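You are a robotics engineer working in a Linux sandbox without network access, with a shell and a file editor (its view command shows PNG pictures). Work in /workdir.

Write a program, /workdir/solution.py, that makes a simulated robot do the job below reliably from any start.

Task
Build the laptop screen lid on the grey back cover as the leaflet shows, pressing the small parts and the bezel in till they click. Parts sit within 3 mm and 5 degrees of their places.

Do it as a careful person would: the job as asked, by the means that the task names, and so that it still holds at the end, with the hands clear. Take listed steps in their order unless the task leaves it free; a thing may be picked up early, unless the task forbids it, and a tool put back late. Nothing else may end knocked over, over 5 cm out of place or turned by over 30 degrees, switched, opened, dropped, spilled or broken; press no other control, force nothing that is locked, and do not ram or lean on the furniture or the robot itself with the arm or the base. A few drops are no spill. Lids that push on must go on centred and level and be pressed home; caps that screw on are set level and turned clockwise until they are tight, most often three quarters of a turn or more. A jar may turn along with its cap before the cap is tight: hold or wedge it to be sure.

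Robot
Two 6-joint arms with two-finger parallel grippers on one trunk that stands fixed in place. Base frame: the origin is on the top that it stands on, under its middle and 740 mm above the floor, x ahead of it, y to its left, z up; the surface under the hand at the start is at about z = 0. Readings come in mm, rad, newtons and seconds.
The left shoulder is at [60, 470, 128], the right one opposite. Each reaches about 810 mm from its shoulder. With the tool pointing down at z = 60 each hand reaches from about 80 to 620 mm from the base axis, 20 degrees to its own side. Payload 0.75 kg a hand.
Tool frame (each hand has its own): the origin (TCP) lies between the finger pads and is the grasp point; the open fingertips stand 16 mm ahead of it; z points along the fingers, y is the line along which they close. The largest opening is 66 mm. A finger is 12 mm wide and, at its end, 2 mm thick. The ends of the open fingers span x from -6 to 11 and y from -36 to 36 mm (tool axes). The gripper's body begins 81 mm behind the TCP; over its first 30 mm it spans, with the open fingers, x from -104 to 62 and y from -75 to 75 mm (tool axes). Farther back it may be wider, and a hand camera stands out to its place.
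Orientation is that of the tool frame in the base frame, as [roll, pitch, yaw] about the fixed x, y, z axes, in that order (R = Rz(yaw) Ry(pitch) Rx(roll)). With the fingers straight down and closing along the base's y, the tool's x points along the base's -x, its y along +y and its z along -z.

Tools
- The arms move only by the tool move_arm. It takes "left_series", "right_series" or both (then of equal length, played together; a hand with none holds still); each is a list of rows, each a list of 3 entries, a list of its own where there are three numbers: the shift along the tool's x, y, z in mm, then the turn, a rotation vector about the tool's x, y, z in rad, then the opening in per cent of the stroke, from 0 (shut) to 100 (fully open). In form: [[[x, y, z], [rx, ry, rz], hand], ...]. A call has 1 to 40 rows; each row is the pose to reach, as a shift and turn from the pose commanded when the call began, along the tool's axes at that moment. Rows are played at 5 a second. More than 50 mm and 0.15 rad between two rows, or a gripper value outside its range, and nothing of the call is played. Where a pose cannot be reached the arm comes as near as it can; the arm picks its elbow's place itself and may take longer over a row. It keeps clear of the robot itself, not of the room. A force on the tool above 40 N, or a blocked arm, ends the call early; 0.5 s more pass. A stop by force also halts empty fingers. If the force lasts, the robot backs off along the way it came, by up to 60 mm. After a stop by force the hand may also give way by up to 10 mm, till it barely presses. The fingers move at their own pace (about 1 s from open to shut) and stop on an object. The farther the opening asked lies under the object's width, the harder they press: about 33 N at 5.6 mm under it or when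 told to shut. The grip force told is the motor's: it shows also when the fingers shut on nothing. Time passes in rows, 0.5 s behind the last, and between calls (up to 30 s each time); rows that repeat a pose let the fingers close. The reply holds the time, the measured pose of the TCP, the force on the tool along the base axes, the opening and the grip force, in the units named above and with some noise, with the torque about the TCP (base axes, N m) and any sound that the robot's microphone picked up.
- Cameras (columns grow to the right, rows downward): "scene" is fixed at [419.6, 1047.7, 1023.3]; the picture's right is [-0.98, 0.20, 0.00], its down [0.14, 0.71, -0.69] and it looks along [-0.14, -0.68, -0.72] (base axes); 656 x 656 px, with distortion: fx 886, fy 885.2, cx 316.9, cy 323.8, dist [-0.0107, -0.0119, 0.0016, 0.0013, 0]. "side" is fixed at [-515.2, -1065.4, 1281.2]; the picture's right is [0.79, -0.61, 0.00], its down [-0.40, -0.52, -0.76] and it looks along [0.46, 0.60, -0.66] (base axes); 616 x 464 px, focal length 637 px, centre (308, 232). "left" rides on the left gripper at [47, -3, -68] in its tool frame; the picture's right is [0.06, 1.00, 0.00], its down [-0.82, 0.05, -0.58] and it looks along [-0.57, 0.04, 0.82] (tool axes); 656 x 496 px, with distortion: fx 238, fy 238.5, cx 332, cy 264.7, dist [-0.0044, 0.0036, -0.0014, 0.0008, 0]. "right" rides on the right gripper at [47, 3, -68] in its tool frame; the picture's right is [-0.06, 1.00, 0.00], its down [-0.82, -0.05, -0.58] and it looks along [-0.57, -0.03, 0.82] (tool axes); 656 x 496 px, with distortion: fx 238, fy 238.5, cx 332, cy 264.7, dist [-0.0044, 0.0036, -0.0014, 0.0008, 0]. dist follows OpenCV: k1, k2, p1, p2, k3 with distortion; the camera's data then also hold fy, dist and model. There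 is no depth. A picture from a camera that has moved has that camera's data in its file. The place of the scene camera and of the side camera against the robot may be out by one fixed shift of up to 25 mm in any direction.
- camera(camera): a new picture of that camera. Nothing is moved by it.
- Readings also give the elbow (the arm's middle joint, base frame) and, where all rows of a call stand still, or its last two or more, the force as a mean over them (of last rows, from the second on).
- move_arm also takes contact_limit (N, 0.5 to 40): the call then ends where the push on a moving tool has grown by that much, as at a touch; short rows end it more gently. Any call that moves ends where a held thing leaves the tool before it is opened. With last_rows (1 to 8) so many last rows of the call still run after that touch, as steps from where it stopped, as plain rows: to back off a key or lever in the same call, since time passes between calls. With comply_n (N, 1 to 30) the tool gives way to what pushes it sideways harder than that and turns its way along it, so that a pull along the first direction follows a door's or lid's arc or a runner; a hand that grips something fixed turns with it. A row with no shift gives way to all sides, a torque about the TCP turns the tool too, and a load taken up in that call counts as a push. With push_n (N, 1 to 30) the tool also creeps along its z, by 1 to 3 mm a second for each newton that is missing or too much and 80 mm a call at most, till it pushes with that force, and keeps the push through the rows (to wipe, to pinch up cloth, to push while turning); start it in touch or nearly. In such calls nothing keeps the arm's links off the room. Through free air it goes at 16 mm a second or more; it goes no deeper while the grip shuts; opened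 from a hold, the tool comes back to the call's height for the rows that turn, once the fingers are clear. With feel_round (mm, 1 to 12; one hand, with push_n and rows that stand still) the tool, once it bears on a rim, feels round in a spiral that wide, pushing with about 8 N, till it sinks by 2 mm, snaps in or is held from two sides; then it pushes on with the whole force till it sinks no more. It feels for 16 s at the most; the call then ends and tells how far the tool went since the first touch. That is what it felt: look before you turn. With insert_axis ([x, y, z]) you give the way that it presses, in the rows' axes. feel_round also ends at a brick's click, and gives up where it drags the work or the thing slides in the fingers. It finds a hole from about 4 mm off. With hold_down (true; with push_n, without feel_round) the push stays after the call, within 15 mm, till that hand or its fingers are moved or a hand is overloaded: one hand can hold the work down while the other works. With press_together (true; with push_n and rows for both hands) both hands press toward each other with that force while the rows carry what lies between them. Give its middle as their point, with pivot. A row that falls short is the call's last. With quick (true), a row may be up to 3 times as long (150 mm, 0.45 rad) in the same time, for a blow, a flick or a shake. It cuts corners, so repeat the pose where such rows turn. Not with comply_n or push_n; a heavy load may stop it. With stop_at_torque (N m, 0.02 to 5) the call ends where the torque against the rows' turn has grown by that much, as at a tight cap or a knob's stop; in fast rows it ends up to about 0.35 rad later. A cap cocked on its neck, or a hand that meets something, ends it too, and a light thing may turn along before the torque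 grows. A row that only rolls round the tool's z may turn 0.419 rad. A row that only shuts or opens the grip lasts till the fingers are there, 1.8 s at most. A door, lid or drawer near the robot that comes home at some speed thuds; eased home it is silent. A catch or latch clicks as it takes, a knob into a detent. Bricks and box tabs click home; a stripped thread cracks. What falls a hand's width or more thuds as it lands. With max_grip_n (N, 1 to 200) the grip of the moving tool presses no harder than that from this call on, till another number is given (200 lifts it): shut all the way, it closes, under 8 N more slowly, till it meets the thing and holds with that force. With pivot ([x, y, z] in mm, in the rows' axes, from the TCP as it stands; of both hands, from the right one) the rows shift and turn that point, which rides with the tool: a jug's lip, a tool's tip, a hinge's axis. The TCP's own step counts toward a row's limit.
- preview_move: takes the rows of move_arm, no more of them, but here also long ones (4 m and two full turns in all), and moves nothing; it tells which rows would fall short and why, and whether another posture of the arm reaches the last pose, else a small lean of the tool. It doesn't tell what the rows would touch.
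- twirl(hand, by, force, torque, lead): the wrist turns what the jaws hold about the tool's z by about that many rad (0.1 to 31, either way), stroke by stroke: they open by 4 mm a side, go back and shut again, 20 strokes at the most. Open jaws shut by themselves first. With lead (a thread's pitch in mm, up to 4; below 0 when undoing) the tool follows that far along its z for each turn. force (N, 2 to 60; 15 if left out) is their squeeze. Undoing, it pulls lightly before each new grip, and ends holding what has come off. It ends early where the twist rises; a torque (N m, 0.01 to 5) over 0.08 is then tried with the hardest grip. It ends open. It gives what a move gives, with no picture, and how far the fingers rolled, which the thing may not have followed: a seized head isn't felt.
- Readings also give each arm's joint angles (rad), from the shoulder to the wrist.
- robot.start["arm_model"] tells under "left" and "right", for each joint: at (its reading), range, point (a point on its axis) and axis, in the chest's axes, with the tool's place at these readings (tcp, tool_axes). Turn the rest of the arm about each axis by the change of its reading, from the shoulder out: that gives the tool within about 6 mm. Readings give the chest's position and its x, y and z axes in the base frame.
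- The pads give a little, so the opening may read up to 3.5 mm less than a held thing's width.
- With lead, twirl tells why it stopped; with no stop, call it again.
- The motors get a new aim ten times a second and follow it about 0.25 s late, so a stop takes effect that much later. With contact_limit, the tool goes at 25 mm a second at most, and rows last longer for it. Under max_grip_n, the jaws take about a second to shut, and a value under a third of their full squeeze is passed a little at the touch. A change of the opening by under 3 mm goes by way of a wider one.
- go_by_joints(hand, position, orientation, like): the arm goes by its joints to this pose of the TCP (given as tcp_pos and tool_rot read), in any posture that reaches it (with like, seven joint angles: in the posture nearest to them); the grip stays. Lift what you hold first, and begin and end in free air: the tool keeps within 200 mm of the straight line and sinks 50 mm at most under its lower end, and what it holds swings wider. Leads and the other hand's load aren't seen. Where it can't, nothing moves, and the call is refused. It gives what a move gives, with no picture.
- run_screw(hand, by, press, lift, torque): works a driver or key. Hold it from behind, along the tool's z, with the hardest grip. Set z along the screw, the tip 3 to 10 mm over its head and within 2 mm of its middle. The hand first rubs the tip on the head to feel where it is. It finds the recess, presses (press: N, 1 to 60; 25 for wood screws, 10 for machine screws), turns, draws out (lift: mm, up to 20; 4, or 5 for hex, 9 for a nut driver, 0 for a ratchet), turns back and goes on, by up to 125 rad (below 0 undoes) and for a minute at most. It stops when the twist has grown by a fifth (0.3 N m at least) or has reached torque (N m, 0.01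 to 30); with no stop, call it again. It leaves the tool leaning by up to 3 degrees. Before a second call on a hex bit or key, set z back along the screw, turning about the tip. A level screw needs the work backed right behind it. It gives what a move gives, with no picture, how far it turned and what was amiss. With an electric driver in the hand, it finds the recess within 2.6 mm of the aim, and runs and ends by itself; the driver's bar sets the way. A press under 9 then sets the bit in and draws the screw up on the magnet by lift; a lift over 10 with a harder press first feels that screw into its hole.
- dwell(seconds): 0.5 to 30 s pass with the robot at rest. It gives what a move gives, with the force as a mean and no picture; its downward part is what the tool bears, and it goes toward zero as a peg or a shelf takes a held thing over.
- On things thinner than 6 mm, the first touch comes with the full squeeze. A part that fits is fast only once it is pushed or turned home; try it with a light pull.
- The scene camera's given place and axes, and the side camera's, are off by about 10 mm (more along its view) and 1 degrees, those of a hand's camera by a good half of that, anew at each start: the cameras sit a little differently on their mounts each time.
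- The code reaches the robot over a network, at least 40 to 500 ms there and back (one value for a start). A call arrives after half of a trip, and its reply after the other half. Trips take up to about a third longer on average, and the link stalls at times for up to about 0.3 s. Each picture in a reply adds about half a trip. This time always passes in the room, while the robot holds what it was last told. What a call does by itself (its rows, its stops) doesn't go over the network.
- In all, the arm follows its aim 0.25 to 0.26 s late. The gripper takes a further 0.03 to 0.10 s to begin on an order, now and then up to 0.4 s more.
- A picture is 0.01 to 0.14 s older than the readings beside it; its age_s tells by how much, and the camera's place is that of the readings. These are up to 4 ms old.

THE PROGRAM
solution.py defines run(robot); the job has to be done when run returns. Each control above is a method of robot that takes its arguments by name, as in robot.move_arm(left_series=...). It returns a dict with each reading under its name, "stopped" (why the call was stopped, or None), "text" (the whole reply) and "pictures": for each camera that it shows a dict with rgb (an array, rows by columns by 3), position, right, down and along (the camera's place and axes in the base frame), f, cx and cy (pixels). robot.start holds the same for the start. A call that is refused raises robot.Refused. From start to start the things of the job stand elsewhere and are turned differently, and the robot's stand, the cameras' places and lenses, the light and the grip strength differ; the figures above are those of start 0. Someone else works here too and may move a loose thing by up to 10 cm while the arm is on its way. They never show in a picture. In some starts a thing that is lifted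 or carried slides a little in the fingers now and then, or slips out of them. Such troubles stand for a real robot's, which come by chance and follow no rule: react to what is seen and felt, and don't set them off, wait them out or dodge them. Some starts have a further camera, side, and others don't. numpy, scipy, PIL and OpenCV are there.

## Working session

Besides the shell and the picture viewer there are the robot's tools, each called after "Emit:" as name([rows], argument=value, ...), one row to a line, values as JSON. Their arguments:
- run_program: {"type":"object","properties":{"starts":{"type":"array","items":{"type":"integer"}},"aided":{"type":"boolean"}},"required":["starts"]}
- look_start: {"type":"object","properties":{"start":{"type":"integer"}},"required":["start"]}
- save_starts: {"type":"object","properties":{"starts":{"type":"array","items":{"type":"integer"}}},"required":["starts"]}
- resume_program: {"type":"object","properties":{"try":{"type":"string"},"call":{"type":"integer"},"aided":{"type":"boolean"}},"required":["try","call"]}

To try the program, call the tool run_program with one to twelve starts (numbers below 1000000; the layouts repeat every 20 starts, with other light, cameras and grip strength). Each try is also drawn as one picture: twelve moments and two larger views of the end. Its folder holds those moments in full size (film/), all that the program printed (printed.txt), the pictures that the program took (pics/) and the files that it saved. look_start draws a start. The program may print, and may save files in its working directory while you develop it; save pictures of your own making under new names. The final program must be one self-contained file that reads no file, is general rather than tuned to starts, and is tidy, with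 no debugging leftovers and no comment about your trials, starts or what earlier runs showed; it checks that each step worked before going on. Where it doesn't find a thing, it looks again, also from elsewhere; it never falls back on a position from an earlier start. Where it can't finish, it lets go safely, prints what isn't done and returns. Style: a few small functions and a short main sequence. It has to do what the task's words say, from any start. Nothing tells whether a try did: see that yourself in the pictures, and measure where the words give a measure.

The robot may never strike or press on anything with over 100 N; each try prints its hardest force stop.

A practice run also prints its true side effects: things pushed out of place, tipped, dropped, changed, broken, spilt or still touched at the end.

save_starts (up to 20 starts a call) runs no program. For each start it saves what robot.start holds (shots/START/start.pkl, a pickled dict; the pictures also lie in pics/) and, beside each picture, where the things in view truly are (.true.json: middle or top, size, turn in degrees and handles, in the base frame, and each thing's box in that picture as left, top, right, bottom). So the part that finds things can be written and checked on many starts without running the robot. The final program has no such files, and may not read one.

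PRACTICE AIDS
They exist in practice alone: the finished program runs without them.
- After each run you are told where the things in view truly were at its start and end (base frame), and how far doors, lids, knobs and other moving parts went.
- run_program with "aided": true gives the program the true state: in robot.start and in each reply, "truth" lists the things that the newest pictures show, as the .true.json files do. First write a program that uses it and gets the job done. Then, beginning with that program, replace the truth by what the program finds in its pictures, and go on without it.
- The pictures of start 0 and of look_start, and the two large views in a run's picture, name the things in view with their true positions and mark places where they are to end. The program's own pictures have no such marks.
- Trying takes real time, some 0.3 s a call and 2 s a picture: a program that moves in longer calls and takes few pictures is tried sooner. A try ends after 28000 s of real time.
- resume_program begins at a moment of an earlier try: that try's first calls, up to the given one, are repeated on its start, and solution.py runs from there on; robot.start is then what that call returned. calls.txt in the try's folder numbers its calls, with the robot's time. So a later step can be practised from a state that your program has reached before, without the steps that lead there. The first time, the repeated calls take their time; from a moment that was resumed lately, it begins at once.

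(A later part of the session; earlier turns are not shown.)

```bash
cd /workdir && cat src/42_room.py src/45_arm.py src/50_search.py
```

```text
# ---------------------------------------------------------------- the room that the robot takes up

def rod(start, end, radius):
    """Balls (x, y, z, radius) along a line."""
    count = int(norm(np.subtract(end, start)) / radius) + 2
    return np.c_[np.linspace(start, end, count), np.full(count, radius)]


def carry_balls(frame, balls):
    return np.c_[carry(frame, balls[:, :3]), balls[:, 3]]


@functools.lru_cache(None)
def finger_balls(opening):
    """Balls that fill the fingers, in the tips' frame."""
    balls = []
    for z, s in itertools.product((.9, 3, 6, 10, 15, 22, 31, 43), BOTH):
        radius = .75 + .16 * z
        balls += [(x, s * (opening / 2 + .1 * z + radius), z, radius)
                  for x in np.linspace(radius - 5 - .2 * z, 5 + .37 * z - radius, 5)]
    return np.array(balls)


HAND_BALLS = np.vstack([rod((x, -58, 114), (x, 58, 114), 20) for x in (-18, 18)] + [
    rod((2, -40, 68), (2, 40, 68), 24), rod((-52, 0, 98), (-45, 0, 125), 25), rod((45, 0, 124), (82, 0, 124), 28),
    rod((45, 0, 142), (70, 0, 142), 26), rod((0, 0, 160), (0, 0, 216), 45)])
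MAST_BALLS = np.vstack([rod((0, 0, 0), (0, 0, 65), 50), rod((0, 0, 90), (-220, 0, 520), 25)])


def link_balls(shoulder, joints):
    """Balls that fill the forearm and the upper arm."""
    places = joint_frames(shoulder, joints)[1]
    return np.vstack([rod((places[1] + places[2]) / 2, places[2], 42), rod(places[2], places[3], 36)])


def base_balls(shoulder):
    foot = shoulder * [1, 1, 0]
    rim = [[*(foot + rot_z(angle) @ [95, 0, 0]), 25] for angle in np.arange(0, 6.28, .26)]
    return np.vstack([rod(foot, shoulder - 20 * UP, 75), rod(foot, foot - [150, 0, 0], 68), rim])


def gap_to_bodies(balls, bodies):
    """The least distance from the balls to the (shape, pose) bodies."""
    return min([(shape.distances(carry(inv(frame), balls[:, :3])) - balls[:, 3]).min() for shape, frame in bodies],
               default=np.inf)


def gap_to_balls(balls, others):
    return (cdist(balls[:, :3], others[:, :3]) - balls[:, 3:] - others[:, 3]).min()
# ---------------------------------------------------------------- driving the soft arms

WIDEST = 66.
STIFFNESS = np.array([78, 135, 190, 70, 54, 30]) * 1e3  # N mm a rad
JOINT_CHOICES = [np.array(choice) for choice in itertools.product((False, True), repeat=6) if any(choice)]


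class Trouble(Exception):
    """A step did not work as it should."""


class Arm:
    """One arm. Poses are those of its fingertips, as the calibration and the last look tell them."""

    def __init__(self, robot, side, sounds):
        self.robot, self.side, self.sign, self.sounds = robot, side, SIDES[side], sounds
        self.shoulder = np.add(robot.start['chest position'], robot.start['arm_model'][side]['point'][1]).round()
        self.calibration = Calibration(self.shoulder)
        self.local = np.zeros(6)  # what the last look found beyond the calibration
        self.bias = np.zeros(6)  # what the joints' aims need beyond their known sag
        self.opening = WIDEST
        self.read(robot.start)
        self.commanded = self.tool
        picture = robot.start['pictures'][side]
        axes = Rotation.from_matrix(np.array([picture['right'], picture['down'], picture['along']]).T).as_matrix()
        self.mount = inv(self.tool @ TIPS) @ pose(picture['position'], axes)

    def read(self, reply):
        turn = Rotation.from_euler('xyz', reply[self.side + '_tool_rot']).as_matrix()
        self.tool = pose(reply[self.side + '_tcp_pos'], turn)
        self.joints = joint_angles(self.shoulder, self.tool)
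        self.width, self.reply = reply[self.side + '_width'], reply
        self.listen(reply)

    def listen(self, reply):
        for heard in re.findall('heard: (.*)', reply['text']):
            self.sounds.update(re.findall('[a-z]+', heard))

    def tips(self, joints=None):
        model = self.calibration.tips(self.joints if joints is None else joints)
        return nudge(self.local, model[:3, 3]) @ model

    def joints_for(self, tips):
        return self.calibration.joints(nudge(-self.local, tips[:3, 3]) @ tips)

    def reaches(self, tips, margin=0.):
        joints = self.joints_for(tips)
        return bool(np.all((joints > LOWEST + margin) & (joints < HIGHEST - margin)))

    def correct(self, tips):
        """Takes this as the true pose of the tips, till they travel elsewhere."""
        self.local = difference(tips, self.calibration.tips(self.joints))

    def snapshot(self):
        reply = self.robot.camera(camera=self.side)
        self.listen(reply)
        return reply['pictures'][self.side]

    def view(self, picture=None, joints=None):
        view = View(picture or self.snapshot(), self.tips(joints) @ self.mount)
        tool = view.camera @ inv(TIPS @ self.mount)
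        for piece, s in itertools.product(FINGER_PIECES, BOTH):
            corners = view.project(carry(tool, np.add(piece, [0, self.width / 2, 0]) * [1, s, 1]))
            cv2.fillConvexPoly(view.free, cv2.convexHull(corners.round().astype('i4')), 0)
        view.free = cv2.erode(view.free, np.ones((5, 5), 'u1'))
        return view

    def aim(self, joints, heading=0.):
        """The command that leaves the joints at these angles when they come there with that heading."""
        forearm = np.sin(joints[1] + joints[2])
        lever = np.sin(joints[1] + ELBOW_OFFSET) + forearm / 2
        sag = np.array([0, 17 * lever, 11 * forearm, 0, 0, 0])
        friction = np.array([6, 6.5 + 6 * max(lever, 0), 8, 3.5, 3.5, 5])
        return joints + self.bias + (friction * heading - sag) / 1e3

    def play(self, aims, **options):
        """Sends the joints' aims as rows, with more rows between those that lie too far apart."""
        poses = [self.commanded]
        for aim in aims:
            last, step = poses[-1], difference(tool_pose(self.shoulder, aim), poses[-1])
            count = int(max(norm(step[:3]) / 48, norm(step[3:]) / .145)) + 1
            poses += [nudge(step * (k + 1) / count, last[:3, 3]) @ last for k in range(count)]
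        for first in range(1, len(poses), 40):
            batch = poses[first:first + 40]
            steps = [inv(self.commanded) @ goal for goal in batch]
            rows = [[s[:3, 3].tolist(), rot_vector(s).tolist(), 100 * self.opening / WIDEST] for s in steps]
            self.read(self.robot.move_arm(**{self.side + '_series': rows}, **options))
            self.commanded = batch[-1]
            if self.reply['stopped'] or 'out of reach' in self.reply['text']:
                self.commanded = self.tool
                raise Trouble(f'the {self.side} arm was stopped: {self.reply["stopped"] or "out of reach"}')

    def resync(self):
        """Makes the commanded pose a known one. The hand has to be in free air."""
        goal = tool_pose(self.shoulder, self.aim(self.joints))
        self.read(self.robot.go_by_joints(
            hand=self.side, position=goal[:3, 3].tolist(), like=list(self.reply[self.side + '_joint angles']),
            orientation=Rotation.from_matrix(goal[:3, :3]).as_euler('xyz').tolist()))
        self.commanded, self.bias = goal, np.zeros(6)

    def follow(self, path, pace=1.):
        """Moves through a list of joint angles, starting and stopping softly."""
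        path = np.vstack([self.joints, np.clip(path, LOWEST, HIGHEST)])
        tools = [tool_pose(self.shoulder, joints) for joints in path]
        steps = [difference(b, a) for a, b in zip(tools, tools[1:])]
        marks = np.cumsum([0] + [max(norm(s[:3]) / 45, norm(s[3:]) / .14, 1e-6) / pace for s in steps])
        count = int(marks[-1]) + 4
        speeds = np.minimum(np.minimum(np.arange(count) + 1, np.arange(count)[::-1] * .8 + .4) / 2.4, 1)
        stops = np.cumsum(speeds) / speeds.sum() * marks[-1]
        rows = np.array([np.interp(np.r_[0, stops], marks, joint) for joint in path.T]).T
        aims, heading = [], np.zeros(6)
        for before, joints in zip(rows, rows[1:]):
            heading = np.clip(heading + (joints - before) / .002, -1, 1)
            aims.append(self.aim(joints, heading))
        self.play(aims + [aims[-1], self.aim(path[-1])])

    def line(self, start, goal):
        """Joint angles along the straight way between two poses of the tips."""
        step = difference(goal, start)
        count = int(norm(step[:3]) / 15) + 1
        return [self.joints_for(nudge(step * (k + 1) / count, start[:3, 3]) @ start) for k in range(count)]

    def swing(self, start, goal, radius=None):
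        """Joint angles for a swing round the shoulder, with the wrist drawn to that radius on the way if one is given."""
        ends = []
        for tips in (start, goal):
            wrist, yaw = carry(tips, WRIST) - self.shoulder, yaw_of(tips)
            bearing = np.arctan2(wrist[1], wrist[0])
            ends.append([norm(wrist[:2]), bearing, tips[2, 3], wrap(yaw - bearing), *rot_vector(rot_z(-yaw) @ tips[:3, :3])])
        corners = [ends[0]] + [[radius or end[0]] + end[1:] for end in ends] + [ends[1]]
        path = []
        for a, b in zip(corners, corners[1:]):
            count = int(norm(np.subtract(b, a) * [1, 500, 1, 120, 200, 200, 0]) / 25) + 2
            for out, bearing, height, roll, *lean in np.linspace(a, b, count)[1:]:
                turn = rot_z(bearing + roll) @ rot(lean)
                place = self.shoulder + rot_z(bearing)[:, 0] * out - turn @ WRIST
                path.append(self.joints_for(pose((*place[:2], height), turn)))
        return path

    def outward(self, radius, bearing, height, roll=0.):
        """A pose of the tips, pointing down. Its bearing from the shoulder counts away from the robot's middle."""
        return flat(*self.shoulder[:2], 0, self.sign * bearing) @ flat(radius, 0, height, self.sign * roll)

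    def glide(self, goal, pace=.5):
        self.follow(self.line(self.tips(), goal), pace)

    def settle(self, goal, tolerance, tries, above=0., at=np.eye(4)):
        """Nudges the arm till the frame at, which rides on the tips, is within the tolerances of the goal,
        or that far above it on the arc along which the shoulder lets it down. Tells whether it got there.

        Each joint that is moved stops a little off, so as few and as short levers are moved as will do.
        """
        for remaining in range(tries, -1, -1):
            now = self.tips() @ at
            effects = self.calibration.effects(self.joints, now[:3, 3])
            arc, weights = effects[:, 1] / -effects[2, 1], np.eye(6)
            weights[:, 2] += arc * [1, 1, 0, 1, 1, 1] * (above > 0)
            weights /= np.array(tolerance)[:, None]
            miss, effects = weights @ (difference(goal, now) - above * arc), weights @ effects
            if abs(miss).max() < 1 or not remaining:
                return abs(miss).max() < 1
            options = []
            for choice in JOINT_CHOICES:
                step = np.zeros(6)
                step[choice] = np.linalg.lstsq(effects[:, choice], miss, rcond=None)[0]
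                options.append((norm(miss - effects @ step) ** 2 + norm(effects[:, choice] * .001) ** 2, tuple(step)))
            step = np.array(min(options)[1])
            wanted = self.joints + step
            self.play([self.aim(wanted, np.sign(step))] * 2 + [self.aim(wanted)])
            #> DBG.log.append((self.side, wanted, step, self.joints, self.bias.copy()))
            self.bias = .95 * self.bias + np.clip(.2 * (wanted - self.joints), -.003, .003)

    def press(self, depth, force):
        """Lets the shoulder sink by depth and then bears down with about that force."""
        tips = self.tips()[:3, 3]
        effects = self.calibration.effects(self.joints, tips)
        shoulder = np.eye(6)[1]
        sunk = [self.aim(self.joints + shoulder * share * depth / -effects[2, 1], shoulder) for share in (.3, .7, 1)]
        self.play(sunk + [sunk[-1] - share * force * effects[2] / STIFFNESS for share in (.2, .5, 1, 1)])

    def relax(self):
        self.play([self.aim(self.joints)] * 2)

    def grip(self, opening):
        self.opening = float(np.clip(opening, 0, WIDEST))
        still = [[[0, 0, 0], [0, 0, 0], 100 * self.opening / WIDEST]] * 2
        self.read(self.robot.move_arm(**{self.side + '_series': still}))
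        if self.reply['stopped']:
            self.commanded = self.tool
# ---------------------------------------------------------------- searching pictures for things

ANY = (-180, 180)
# hue (degrees), saturation and brightness against the ground, and the least score of a sighting
LOOKS = {
    'left hinge': (ANY, (0, .3), (-.6, 9), .15), 'right hinge': (ANY, (0, .3), (-.6, 9), .15),
    'aerial': ((5, 62), (.2, 1), ANY, .2), 'microphone': ((-50, -7.5), (.3, 1), ANY, .25),
    'webcam': (ANY, (0, 1), ANY, .28), 'catch': ((28, 66), (.22, 1), ANY, .3),
    'clip': (ANY, (0, .2), (.15, 9), .43), 'cap': (ANY, (0, .55), (-9, -.1), .36),
    'bumper': ((-7.5, 11), (.35, 1), ANY, .2),
    'long bar': (ANY, (0, .22), (.1, 9), .2), 'short bar': (ANY, (0, .22), (.1, 9), .42),
}


class TopView:
    """A view as from straight above: rows run along x and columns along y, scale mm apart, at one height.

    Cells that the fingers or the hiding bodies cover are not free.
    """

    def __init__(self, view, height, scale, hiding):
        eye, ray = view.camera[:3, 3], view.rays(view.centre[None] * [1, .8])[0]
        above = max(eye[2] - height, 40)
        half = min(1.15 * above, 400)
        self.scale, self.corner = scale, np.r_[eye[:2] + ray[:2] * above / max(-ray[2], .3) - half, height]
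        self.cells = np.indices((int(2 * half / scale),) * 2).transpose(1, 2, 0)
        self.places = self.corner + self.cells @ np.eye(2, 3) * scale
        pixels = view.project(self.places).astype('f4')
        blurred = cv2.GaussianBlur(view.smooth, (0, 0), .35 * scale * view.focal[0] / above)
        self.rgb = cv2.remap(blurred, pixels, None, cv2.INTER_LINEAR, borderMode=cv2.BORDER_REPLICATE)
        self.free = cv2.erode(cv2.remap(view.free, pixels, None, cv2.INTER_NEAREST), np.ones((3, 3), 'u1'))
        for shape, frame in hiding:
            for low, high in zip(shape.low - [4, 4, 0], shape.high + [4, 4, 0]):
                rays = carry(frame, list(itertools.product(*zip(low, high)))) - eye
                shadow = (eye + rays * above / np.maximum(-rays[:, 2:], 5) - self.corner) / scale
                cv2.fillConvexPoly(self.free, cv2.convexHull(shadow[:, 1::-1].round().astype('i4')), 0)
        slopes = cv2.Sobel(self.rgb, -1, 0, 1) + 1j * cv2.Sobel(self.rgb, -1, 1, 0)
        edges = np.square(slopes / (self.rgb.mean(2, keepdims=True) + 25)).sum(2)
        # complex numbers whose size tells how clear an edge is, and whose angle is twice its normal's
        self.edges = edges / (abs(edges) + .35) * self.free

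    def clutter(self):
        """The cells where edges meet at an angle: things have corners, the borders of mats run straight."""
        real, imaginary, size = (cv2.blur(part, (11, 11)) for part in (self.edges.real, self.edges.imag, abs(self.edges)))
        return size - np.hypot(real, imaginary) > .1

    def contrasts(self):
        """For each cell: how clearly it stands out from the ground round it (0 to 1), and how much brighter it is."""
        neutral = 255 * (self.cells.sum(2, keepdims=True) % 2)
        ground = cv2.medianBlur(np.where(self.free[..., None], self.rgb, neutral).astype('u1'), 41)
        change = np.log((self.rgb + 15) / (ground.astype('f4') + 15))
        brightness = change.mean(2)
        contrast = np.hypot(brightness, 1.5 * norm(change - brightness[..., None], axis=2))
        return np.clip((contrast - .07) / .14, 0, 1) * self.free, brightness


@functools.lru_cache(None)
def outline(kind, scale):
    """The edge points that a thing shows from straight above, and the directions of its edges there."""
    blank = {'rgb': np.zeros((400, 400, 3)), 'f': 5000 / scale, 'cx': 200, 'cy': 200}
    edges = visible_edges(View(blank, pose((0, 0, 5000), rot_x(np.pi))), [(SHAPES[kind], np.eye(4))])
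    return edges.points, np.arctan2(edges.along[:, 1], edges.along[:, 0])


def match_large(view, kind, hiding, height, yaws):
    """The best (score, pose) matches of a large thing's outline in the view, if its underside is at that height."""
    points, directions = outline(kind, 4.)
    top = TopView(view, height + np.median(points[:, 2]), 4., hiding)
    half = int(norm(points, axis=1).max() / top.scale) + 3
    best, best_yaw = np.zeros(top.free.shape, 'f4'), np.zeros(top.free.shape)
    for yaw in yaws:
        cells = (points @ rot_z(yaw).T / top.scale + half).round().astype(int)
        stencil = np.zeros((2 * half + 1,) * 2, 'c8')
        np.add.at(stencil, (cells[:, 0], cells[:, 1]), -np.exp(2j * (yaw + directions)) / len(cells))
        layers = (top.edges.real, stencil.real), (top.edges.imag, stencil.imag), (top.free / np.float32(-4), abs(stencil))
        score = sum(cv2.filter2D(layer, -1, weights, borderType=cv2.BORDER_CONSTANT) for layer, weights in layers)
        best_yaw[score > best] = yaw
        best = np.maximum(best, score)
    peaks = (best == cv2.dilate(best, np.ones((9, 9)))) & (best > .03)
    matches = sorted(zip(best[peaks], top.places[peaks], best_yaw[peaks]), key=lambda match: -match[0])
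    return [(score, flat(*place[:2], height, yaw)) for score, place, yaw in matches[:2]]


def find_large(views, kind, hiding):
    """The nest, the panel or the bezel and the view that shows it best, or (None, None)."""
    height, yaws, turns, least = ((0, np.arange(-20, 21, 2.5), [0], .45) if kind == 'nest' else
                                  (12, np.arange(0, 180, 3), [0, np.pi], .62))
    matches = [(*match, view) for view in views for match in match_large(view, kind, hiding, height, rad(yaws))]
    found = [(0, None, None)]
    for (_, frame, view), turn in itertools.product(sorted(matches, key=lambda match: -match[0])[:5], turns):
        thing = Thing(kind, frame @ flat(0, 0, 0, turn), spread_of(6, 8, .05, .04))
        fit = thing.measure(view, hiding, 4, (16, 8, 4, 3), 0)
        #> say('  large', kind, view.n, round(fit.score, 2), round(fit.support), showp(thing.pose))
        if fit.score > least and fit.support > 120:
            found.append((fit.score * np.sqrt(fit.support), thing, view))
    return max(found, key=lambda entry: entry[0])[1:]


@functools.lru_cache(None)
def small_stencil(kind):
    """Some points inside a small thing and on its outline, with the directions there. A hinge's arm counts less."""
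    shape, dice = SHAPES[kind], np.random.default_rng(0)
    points, directions = outline(kind, 1.5)
    anywhere = dice.uniform(shape.low.min(0), shape.high.max(0), (2000, 3))
    weights = np.maximum(norm(points, axis=1), 35 if 'hinge' in kind else 200) ** -2
    chosen = dice.choice(len(points), 70, len(points) < 70, weights / weights.sum())
    return anywhere[shape.distances(anywhere, 2) == 0][:30], points[chosen], directions[chosen]


def match_small(top, kind, likeness):
    """The best (score, pose) matches of a small thing, at the cells whose colour is like its own."""
    inside, rim, directions = small_stencil(kind)
    likely = (cv2.blur(likeness, (3, 3) if kind in SMALL_PARTS else (7, 7)) > .55) & (top.cells.sum(2) % 2 == 0)
    centres, places, likeness = np.flatnonzero(likely)[:, None], top.places[likely], likeness + .4 * (top.free == 0)
    yaws = np.arange(0, 2 * np.pi if 'hinge' in kind else np.pi, max(3 / SHAPES[kind].size[1], .04))
    scores = []
    for yaw in yaws:
        on_rim, within = (centres + (points @ rot_z(yaw).T / top.scale).round().astype(int) @ [len(likely), 1, 0]
                          for points in (rim, inside))
        agreement = (top.edges.take(on_rim, mode='clip') @ -np.exp(-2j * (yaw + directions)).astype('c8')).real
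        scores.append(agreement / len(rim) * likeness.take(within, mode='clip').mean(1))
    best, best_yaw, matches = np.max(scores, 0), yaws[np.argmax(scores, 0)], []
    while len(matches) < 3 and best.max(initial=0) > LOOKS[kind][3]:
        frame = flat(*places[best.argmax(), :2], 0, best_yaw[best.argmax()])
        matches.append((best.max(), frame))
        best = best * (Thing(kind, frame).gaps(places) > 8)
    return matches


def come_to_rest(thing, supports, eye):
    """Slides a thing seen at the bench's height toward the eye, till it lies on the supports."""
    sky = thing.place + 5000 * UP
    height = 5000 * (1 - np.median(np.minimum(trace(supports, sky, thing.points() * [1, 1, 0] - sky)[0], 1)))
    thing.pose = pose((eye - thing.place) * height / eye[2]) @ thing.pose


def find_small(view, kinds, hiding, others, allowed, supports=()):
    """The things of these kinds that the view shows at the allowed places, on the bench or on the supports."""
    top = TopView(view, 5, 1.5, hiding)
    stands_out, brightness = top.contrasts()
    stands_out *= allowed(top.places.reshape(-1, 3)).reshape(stands_out.shape)
    hue, saturation, _ = cv2.split(cv2.cvtColor(top.rgb / 255, cv2.COLOR_RGB2HSV))
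    found = []
    for kind in kinds:
        likeness, (*ranges, least) = stands_out, LOOKS[kind]
        for values, (low, high) in zip((wrap(hue, 360), saturation, brightness), ranges):
            likeness = likeness * (values >= low) * (values <= high)
        for score, frame in match_small(top, kind, likeness):
            thing = Thing(kind, frame, spread_of(3, .7, .005, .06))
            come_to_rest(thing, supports, view.camera[:3, 3])
            thing.clarity = score * thing.measure(view, others, 1, (6, 3), 0).score / least
            found += [thing] * bool(thing.clarity > 1)
    return found
```

```bash
cd /workdir && cat src/60_bench.py src/65_survey.py src/70_plan.py
```

```text
# ---------------------------------------------------------------- what is known of the bench

LARGE = ('panel', 'bezel')


def overlap(one, other):
    """Whether two sightings claim the same room."""
    if norm(one.place - other.place) > 220:
        return False
    return any((a.gaps(carry(b.pose, small_stencil(b.kind)[0])) < 2).mean() > .25 or
               (a.kind == b.kind and norm(a.place - b.place) < 14) for a, b in ((one, other), (other, one)))


class Bench:
    """The two arms and the things round them. The nest, as it was first seen, fixes the frame for all."""

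    def __init__(self, robot):
        self.sounds = collections.Counter()
        self.arms = [Arm(robot, side, self.sounds) for side in SIDES]
        self.nest = self.move = self.hold = None
        self.loose, self.built, self.scenery = [], [], []
        self.clues = []  # places worth a look when something is missing
        self.astray = None  # the kind of a part that got out of the fingers and may lie on top of others
        self.failed = []  # the moves that went wrong with the present part
        self.covered = {}  # for the panel and the bezel: their first place, and the points they have covered all along
        self.strange = np.zeros((0, 4))  # balls over things that are no part of the job

    def other(self, arm):
        return self.arms[arm is self.arms[0]]

    def snaps(self):
        return self.sounds['snap'] + self.sounds['click'] - self.sounds['pop']

    def sightings(self, *kinds):
        return sorted((thing for thing in self.loose if thing.kind in kinds), key=lambda thing: -thing.clarity)

    def things(self, but=None):
        return [thing for thing in [self.nest] + self.built + self.loose + self.scenery if thing not in (None, but)]

    def bodies(self):
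        return self.things() + [(SHAPES['mat'], self.nest.pose)]

    def pillars(self):
        return np.vstack([MAST_BALLS, self.strange] + [base_balls(arm.shoulder) for arm in self.arms])

    def holds_place(self, places):
        """Whether things of the job can lie at these places."""
        beside_nest = abs(carry(inv(self.nest.pose), places)[..., :2] + [50, 0]) < [350, 580]
        clear = [norm(places[..., :2] - arm.shoulder[:2], axis=-1) > 118 for arm in self.arms]
        return beside_nest.all(-1) & np.all(clear, 0) & (norm(places[..., :2], axis=-1) > 50) & (places[..., 0] > -30)

    def get_bearings(self, arm, view, joints, doubt=1., tries=1, least=(.5, 50)):
        """Where the tips were in the view, by the lid in it, or None. The arm's calibration learns from it."""
        tips, lid = view.camera @ inv(arm.mount), [self.nest] + self.built
        spread = spread_of(2, 1, .008, .008) * doubt ** 2
        fit = fit_bodies(view, lid, [body for body in self.bodies() if body not in lid], tips[:3, 3], spread, tries,
                         (20, 10, 5, 3) if doubt > 1 else (12, 6, 3))
        #> note_fix(self, arm, view, fit, tips)
        if fit.score < least[0] or fit.support < least[1]:
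            return None
        if fit.support > 140:
            arm.calibration.learn(joints, inv(fit.motion) @ tips, inv(inv(fit.spread) - .9 * inv(spread)))
        return inv(fit.motion) @ tips

    def look(self, arm, sure=False):
        """A new view from the hand, with the hand's pose put right by the lid. With sure, the lid has to show."""
        view = arm.view()
        if self.hold:
            self.hold.follow()
        tips = self.get_bearings(arm, view, arm.joints, 1, 3 if sure else 1, (.3, 15) if sure else (.42, 50))
        if tips is None and sure:
            tips = self.get_bearings(arm, view, arm.joints, 2, 12)
            if tips is None:
                raise Trouble('the lid does not show as it should')
        if tips is not None:
            arm.correct(tips)
            view.camera = tips @ arm.mount
        if self.hold:
            self.hold.follow()
        return view

    def check_large(self, view):
        """Follows the loose panel and bezel in the view, and forgets one that has gone from its place."""
        for thing in self.sightings(*LARGE):
            thing.loosen(spread_of(2.5, 1, .006, .006), view.camera[:3, 3])
            fit = thing.measure(view, self.bodies(), 3, least=.5)
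            if 0 < fit.score < .3 and fit.support > 80 * fit.score:
                self.forget(thing)

    def find_on_top(self, view, kind):
        """The things of a kind that lie on the lid, the panel or the bezel."""
        supports = [thing for thing in self.things() if thing.kind in LARGE + ('nest',)]
        hiding = [thing for thing in self.built if thing.kind not in LARGE] + [(SHAPES['tapes and pads'], self.nest.pose)]
        return find_small(view, [kind], hiding, supports,
                          lambda places: np.any([thing.spans(places, 8) for thing in supports], 0), supports)

    def notice(self, views):
        """Takes in the things that the views show. Of sightings that claim the same room, the clearest stays."""
        for kind in LARGE:
            if not any(thing.kind == kind for thing in self.things()):
                self.loose += filter(None, find_large([v for v in views if v.camera[2, 3] > 160], kind, self.scenery)[:1])
        large = [thing for thing in self.things() if thing.kind in LARGE]
        hiding, fresh = [self.nest] + self.built + self.scenery + large, []
        for view in views:
            fresh += find_small(view, LOOKS, hiding, large, self.holds_place)
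            if self.astray in LOOKS:
                fresh += self.find_on_top(view, self.astray)
        fresh.sort(key=lambda thing: -thing.clarity)
        for thing in self.sightings(*LOOKS):
            again = next((new for new in fresh if new.kind == thing.kind and overlap(new, thing)), None)
            if again:
                thing.pose, thing.spread, thing.clarity = again.pose, again.spread, max(thing.clarity, again.clarity)
        kept = []
        for thing in sorted(self.sightings(*LOOKS) + fresh, key=lambda thing: -thing.clarity):
            if not any(overlap(thing, other) for other in kept):
                kept.append(thing)
        self.loose = self.sightings(*LARGE) + kept
        #> note_loose(self, views)

    def forget(self, thing):
        self.loose.remove(thing)
        self.clues.append(thing.place)

    def clearance(self, arm, path):
        """How near the hand and its load come to anything along a path of joint angles."""
        riding, load = np.vstack([finger_balls(round(arm.opening))[::2], HAND_BALLS]), None
        if self.hold and self.hold.arm is arm:
            load = self.hold.thing
            points = carry(self.hold.grip @ inv(load.pose), load.points(60))
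            riding = np.vstack([riding, np.c_[points, .04 * norm(points, axis=1)]])
        other = self.other(arm)
        pillars, things = np.vstack([self.pillars(), carry_balls(other.tips(), HAND_BALLS)]), self.things(load)
        stations = [carry_balls(arm.tips(joints), riding) for joints in path]
        beside = [gap_to_balls(balls, pillars) for balls in stations]
        unavoidable = max(20 - min(beside[0], beside[-1]), 0) if load else 0
        return min([min(beside) + unavoidable] + [gap_to_bodies(balls, things) for balls in stations])

    def travel(self, arm, goal, pace=1.):
        """Takes the tips to the goal: up, round the shoulder as low as is safe, and down."""
        arm.local = np.zeros(6)
        start, ways = arm.tips(), []
        for height, radius in ((45, None), (65, None), (45, 380), (65, 380), (105, None), (105, 380), (170, 330)):
            first, last = (pose(UP * max(height - end[2, 3], 0)) @ end for end in (start, goal))
            swing = arm.swing(first, last, radius)
            ways.append((self.clearance(arm, swing) - len(ways) / 2, arm.line(start, first) + swing + arm.line(last, goal)))
            if ways[-1][0] > 16:
                break
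        #> say('travel', arm.side, showp(goal), np.round([way[0] for way in ways]))
        arm.follow(max(ways, key=lambda way: way[0])[1], pace)

    def park(self, arm):
        rest = arm.outward(215, 0, 200)
        if norm(arm.tips()[:3, 3] - rest[:3, 3]) > 60:
            self.travel(arm, rest @ flat(0, 0, 0, np.clip(-arm.joints[5], -1.6, 1.6)))

    def go(self, arm, goal, pace=1.):
        self.park(self.other(arm))
        self.travel(arm, goal, pace)
# ---------------------------------------------------------------- looking round

# radius, height and bearings (degrees) of the tips for a look over the bench
SURVEY = ((215, 212, (-25, -85)), (365, 212, (-85, -50, -15)), (500, 190, (5, -22, -48, -75)))
# places over the nest (y toward the arm's side), yaw and lean (degrees) from which an arm is calibrated
CALIBRATION_POSES = ((-20, 60, 170, 0, 15), (-30, 110, 130, -80, 0), (40, 100, 90, -160, 10), (-70, 20, 90, 0, -10),
                     (0, 80, 110, 70, 10))


def sweep(bench, arm, offset=0., roll=0.):
    """Pictures of the arm's side of the bench, each with its joint angles."""
    shots = []
    arm.opening = WIDEST
    for radius, height, bearings in SURVEY:
        for bearing in bearings:
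            bench.go(arm, arm.outward(radius, rad(bearing + offset), height, roll))
            shots.append((arm.snapshot(), arm.joints))
    return shots


def find_nest(bench, arm, shots):
    """Finds the nest in the arm's pictures, with more from higher up if need be, and sets the arm's frame by it."""
    for further in ((380, -60, 270, 1), (440, -70, 230, -.7), (450, -45, 230, -1.5), None):
        ahead = [(arm.view(*shot), shot[1]) for shot in shots if abs(arm.tips(shot[1])[1, 3]) < 220]
        views = [view for view, _ in ahead]
        nest, view = find_large(views, 'nest', list(filter(None, find_large(views, 'panel', [])[:1])))
        if nest:
            bench.nest = bench.nest or Thing('nest', flat(*nest.place[:2], 0, yaw_of(nest.pose)))
            joints = dict(ahead)[view]
            return arm.calibration.learn(joints, bench.nest.pose @ inv(nest.pose) @ arm.tips(joints), spread_of(4, 3, .015, .005))
        if further:
            bench.go(arm, arm.outward(further[0], rad(further[1]), *further[2:]))
            shots.append((arm.snapshot(), arm.joints))
    raise Trouble('the back cover was not found')


def calibrate(bench, arm, shots=()):
    """Looks at the nest from several sides to learn the arm's errors, and uses earlier shots too."""
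    close = []
    for x, y, z, yaw, lean in CALIBRATION_POSES:
        turn = rot_z(rad(arm.sign * yaw)) @ rot_y(rad(lean))
        poses = (bench.nest.pose @ pose((x, arm.sign * (y + nearer), z), turn) for nearer in range(0, 200, 25))
        for tips in itertools.islice((tips for tips in poses if arm.reaches(tips, .1)), 1):
            bench.go(arm, tips)
            close.append((arm.snapshot(), arm.joints))
    for doubt, tries, used in ((3, 10, close), (1, 2, close + list(shots))):
        for picture, joints in used:
            view = arm.view(picture, joints)
            bench.check_large(view)
            bench.get_bearings(arm, view, joints, doubt, tries)


def find_leaflet(bench, views):
    """The leaflet leans behind the nest. The hands keep off it, and its pictures are not taken for parts."""
    leaflet = Thing('leaflet', bench.nest.pose @ pose((190, 0, 0), rot_y(rad(-54))), spread_of(12, 2, .01, .03))
    for view in sorted(views, key=lambda view: -view.shows(leaflet.points()).sum())[:3]:
        leaflet.measure(view, [], 8, (16, 8, 4))
        leaflet.loosen(spread_of(3, 1, .005, .005), leaflet.place)
    bench.scenery = [leaflet]


def get_to_know(bench):
    """Looks over the bench with both arms, calibrates them on the nest and notes what lies about."""
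    shots = {}
    for arm in bench.arms:
        arm.resync()
    for arm in bench.arms:
        shots[arm] = sweep(bench, arm)
        arm.mount = find_mount([picture for picture, _ in shots[arm]], TIPS @ arm.mount, arm.width)
        find_nest(bench, arm, shots[arm])
        if not bench.sightings('panel'):
            bench.loose += filter(None, find_large([arm.view(*shot) for shot in shots[arm]], 'panel', [])[:1])
        calibrate(bench, arm, shots[arm])
    views = [arm.view(*shot) for arm in bench.arms for shot in shots[arm]]
    find_leaflet(bench, views)
    bench.notice(views)


def view_from_above(bench, place, height=230., number=0):
    """A view down on the place by the arm that gets the best one; each number looks from another side."""
    options = []
    for arm, roll, lean in itertools.product(bench.arms, (0, 1.3, -1.3, 2.6, -2.6), (0, .3, -.3)):
        bearing = np.arctan2(*(place - arm.shoulder)[1::-1])
        turn = rot_z(bearing + roll) @ rot_y(lean)
        eye = place * [1, 1, 0] + turn @ rot_y(-.2) @ UP * height
        tips = arm.calibration.tips(np.clip(arm.joints_for(pose(eye - turn @ arm.mount[:3, 3], turn)), LOWEST + .1, HIGHEST - .1))
        cost = norm((tips @ arm.mount)[:3, 3] - eye) / 15 + norm(place - arm.shoulder) / 200 + 3 * abs(lean)
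        cost += abs(roll - (0, 1.3, -1.3)[number % 3]) + max(25 - bench.clearance(arm, [arm.joints_for(tips)]), 0)
        options.append((cost, arm, tips))
    _, arm, tips = min(options, key=lambda option: option[0])
    arm.opening = WIDEST
    bench.go(arm, tips)
    view = bench.look(arm)
    bench.check_large(view)
    return view


def follow_clues(bench, kind, count=1):
    """Looks where things lay before, the latest first, till so many of that kind are seen."""
    while bench.clues and len(bench.sightings(kind)) < count:
        place = bench.clues.pop()
        for number in range(3):
            if len(bench.sightings(kind)) < count:
                bench.notice([view_from_above(bench, place, 300 if kind in LARGE else 250, number)])


def look_everywhere(bench, kind, roll):
    for arm in bench.arms:
        if not bench.sightings(kind):
            views = [arm.view(*shot) for shot in sweep(bench, arm, 8, roll)]
            for view in views:
                bench.check_large(view)
            bench.notice(views)
# ---------------------------------------------------------------- planning a move

Move = collections.namedtuple('Move', 'cost arm grasp width goal')
HOVER = 40.  # how high over a thing the hand stops to look at it
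ROOM = 6.  # how far each finger stands off a thing before it grips


def level_grasps(kind):
    """The ways to hold a thing: the tips' pose in its frame, its width there and a cost."""
    if 'hinge' in kind:
        return [(flat(-20.5, 0, 2.5, np.pi), 26, 0), (flat(-20.5, 0, 2.5), 26, 1)]
    if kind == 'panel':
        return [(flat(3, s * 85.3, 7, yaw), 2, 0) for s in BOTH for yaw in (0, np.pi)]
    if kind == 'bezel':
        return [(flat(-86, 0, 6, s * np.pi / 2), 33, 0) for s in BOTH]
    length, width, height, _ = SMALL_PARTS[kind]
    by_the_ends = [(flat(0, 0, height - 3.4, yaw), length, 1.5) for yaw in (0, np.pi)]
    return by_the_ends + [(flat(0, 0, height - 3.4, s * np.pi / 2), width, 0) for s in BOTH if kind != 'cap']


def grasps(kind):
    """The level grasps, and the same with the hand leaning, which reaches farther."""
    for (grasp, width, cost), lean in itertools.product(level_grasps(kind), (0, 10, -10, 20, -20, 30, -30, 38)):
        leaning = grasp @ pose((-3 * rad(lean), 0, 4 * abs(np.sin(rad(lean)))), rot_y(rad(lean)))
        yield leaning, width, cost + (lean / (22 if lean > 0 else 15)) ** 2


def reach_cost(arm, tips):
    if not all(arm.reaches(pose(UP * height) @ tips, .05) for height in (0, HOVER)):
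        return np.inf
    joints = arm.joints_for(tips)
    return 6 * max(LOWEST[2] + .5 - joints[2], 0) + 3 * max(abs(joints[5]) - 2.6, 0)


def crowding_cost(bench, arm, tips, opening, things):
    """A cost that grows as the fingers and the hand come near the things and the robot's own mast and feet."""
    fingers, hand = carry_balls(tips, finger_balls(round(opening))), carry_balls(tips, HAND_BALLS)
    pillars = bench.pillars()
    near = min(gap_to_bodies(fingers, things), gap_to_balls(fingers, pillars) - 4)
    far = min(gap_to_bodies(hand, things), gap_to_balls(hand, pillars), gap_to_balls(hand, base_balls(arm.shoulder)) / 3,
              gap_to_balls(link_balls(arm.shoulder, arm.joints_for(tips)), MAST_BALLS))
    return (max(6 - near, 0) / 2) ** 2 + (max(20 - far, 0) / 6) ** 2


def plan_move(bench, thing, goals, arms=None):
    """The cheapest way to take the thing to one of the (pose, cost) goals, or None."""
    best = Move(40, None, None, None, None)
    for arm, (grasp, width, cost) in itertools.product(arms or bench.arms, grasps(thing.kind)):
        cost += reach_cost(arm, thing.pose @ grasp)
        cost += sum(1.5 for move in bench.failed if move.arm is arm and move.grasp[:3, 1] @ grasp[:3, 1] > .9)
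        if cost < best.cost:
            cost += crowding_cost(bench, arm, thing.pose @ grasp, min(width + 2 * ROOM, WIDEST), bench.things(thing))
        for goal, goal_cost in goals:
            if cost + goal_cost < best.cost and cost + goal_cost + reach_cost(arm, goal @ grasp) < best.cost:
                total = cost + goal_cost + reach_cost(arm, goal @ grasp)
                total += crowding_cost(bench, arm, goal @ grasp, width, bench.scenery)
                best = min(best, Move(total, arm, grasp, width, goal), key=lambda move: move.cost)
    return best if best.arm else None


def thing_on_top(bench, thing, move):
    """The loose panel or bezel, if it lies over the thing or leaves the fingers no room."""
    for large in bench.sightings(*LARGE):
        if large is not thing and (thing.kind not in LARGE or large.place[2] > thing.place[2]):
            if large.gaps(thing.points(100)).min() < 2:
                return large
            if move and thing.kind not in LARGE:
                fingers = finger_balls(round(min(move.width + 2 * ROOM, WIDEST)))
                if gap_to_bodies(carry_balls(thing.pose @ move.grasp, fingers), [large]) < 1.5:
                    return large
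    return None


def spots_aside(bench, thing, centre, span, keep_off):
    """(pose, cost) goals round the centre where the thing keeps off the others and off the (points, weight) given."""
    pillars = bench.pillars()
    feet = [carry(flat(x, y, 0, angle), (radius, 0, 0)) for x, y, z, radius in pillars[pillars[:, 2] < 1]
            for angle in np.arange(0, 6.2, 1.05) if norm((x, y) - centre[:2]) < 400]
    lid = carry(bench.nest.pose, np.mgrid[-128:113:8j, -155:155:12j, 0:1].reshape(3, -1).T)
    groups = keep_off + [(np.vstack([lid] + feet + [other.points(100) for other in bench.scenery]), 30)]
    groups += [(other.points(60 if other.kind in LARGE else 12), 10 if other.kind in LARGE else 2)
               for other in bench.loose if other is not thing and not ('bar' in other.kind and thing.kind == 'bezel')]
    near = 1.5 * span + norm(thing.shape.size) / 2 + 30
    groups = [(points[norm((points - centre)[:, :2], axis=1) < near], weight) for points, weight in groups]
    points, weights = zip(*[group for group in groups if len(group[0])])
    starts, points = np.cumsum([0] + [len(group) for group in points[:-1]]), np.vstack(points)
    spots = []
    for yaw in yaw_of(bench.nest.pose) + rad(np.arange(0, 360, 30)):
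        turned = []
        for shift in itertools.product(np.linspace(-span, span, 19), repeat=2):
            spot = Thing(thing.kind, flat(*(centre[:2] + shift), centre[2], yaw))
            crowding = np.maximum(1 - np.minimum.reduceat(spot.gaps(points), starts) / 28, 0) ** 2
            turned.append((spot.pose, crowding @ weights + norm(shift) / 150 + abs(wrap(yaw - yaw_of(thing.pose))) / 3))
        spots += sorted(turned, key=lambda spot: spot[1])[:4]
    return spots
```

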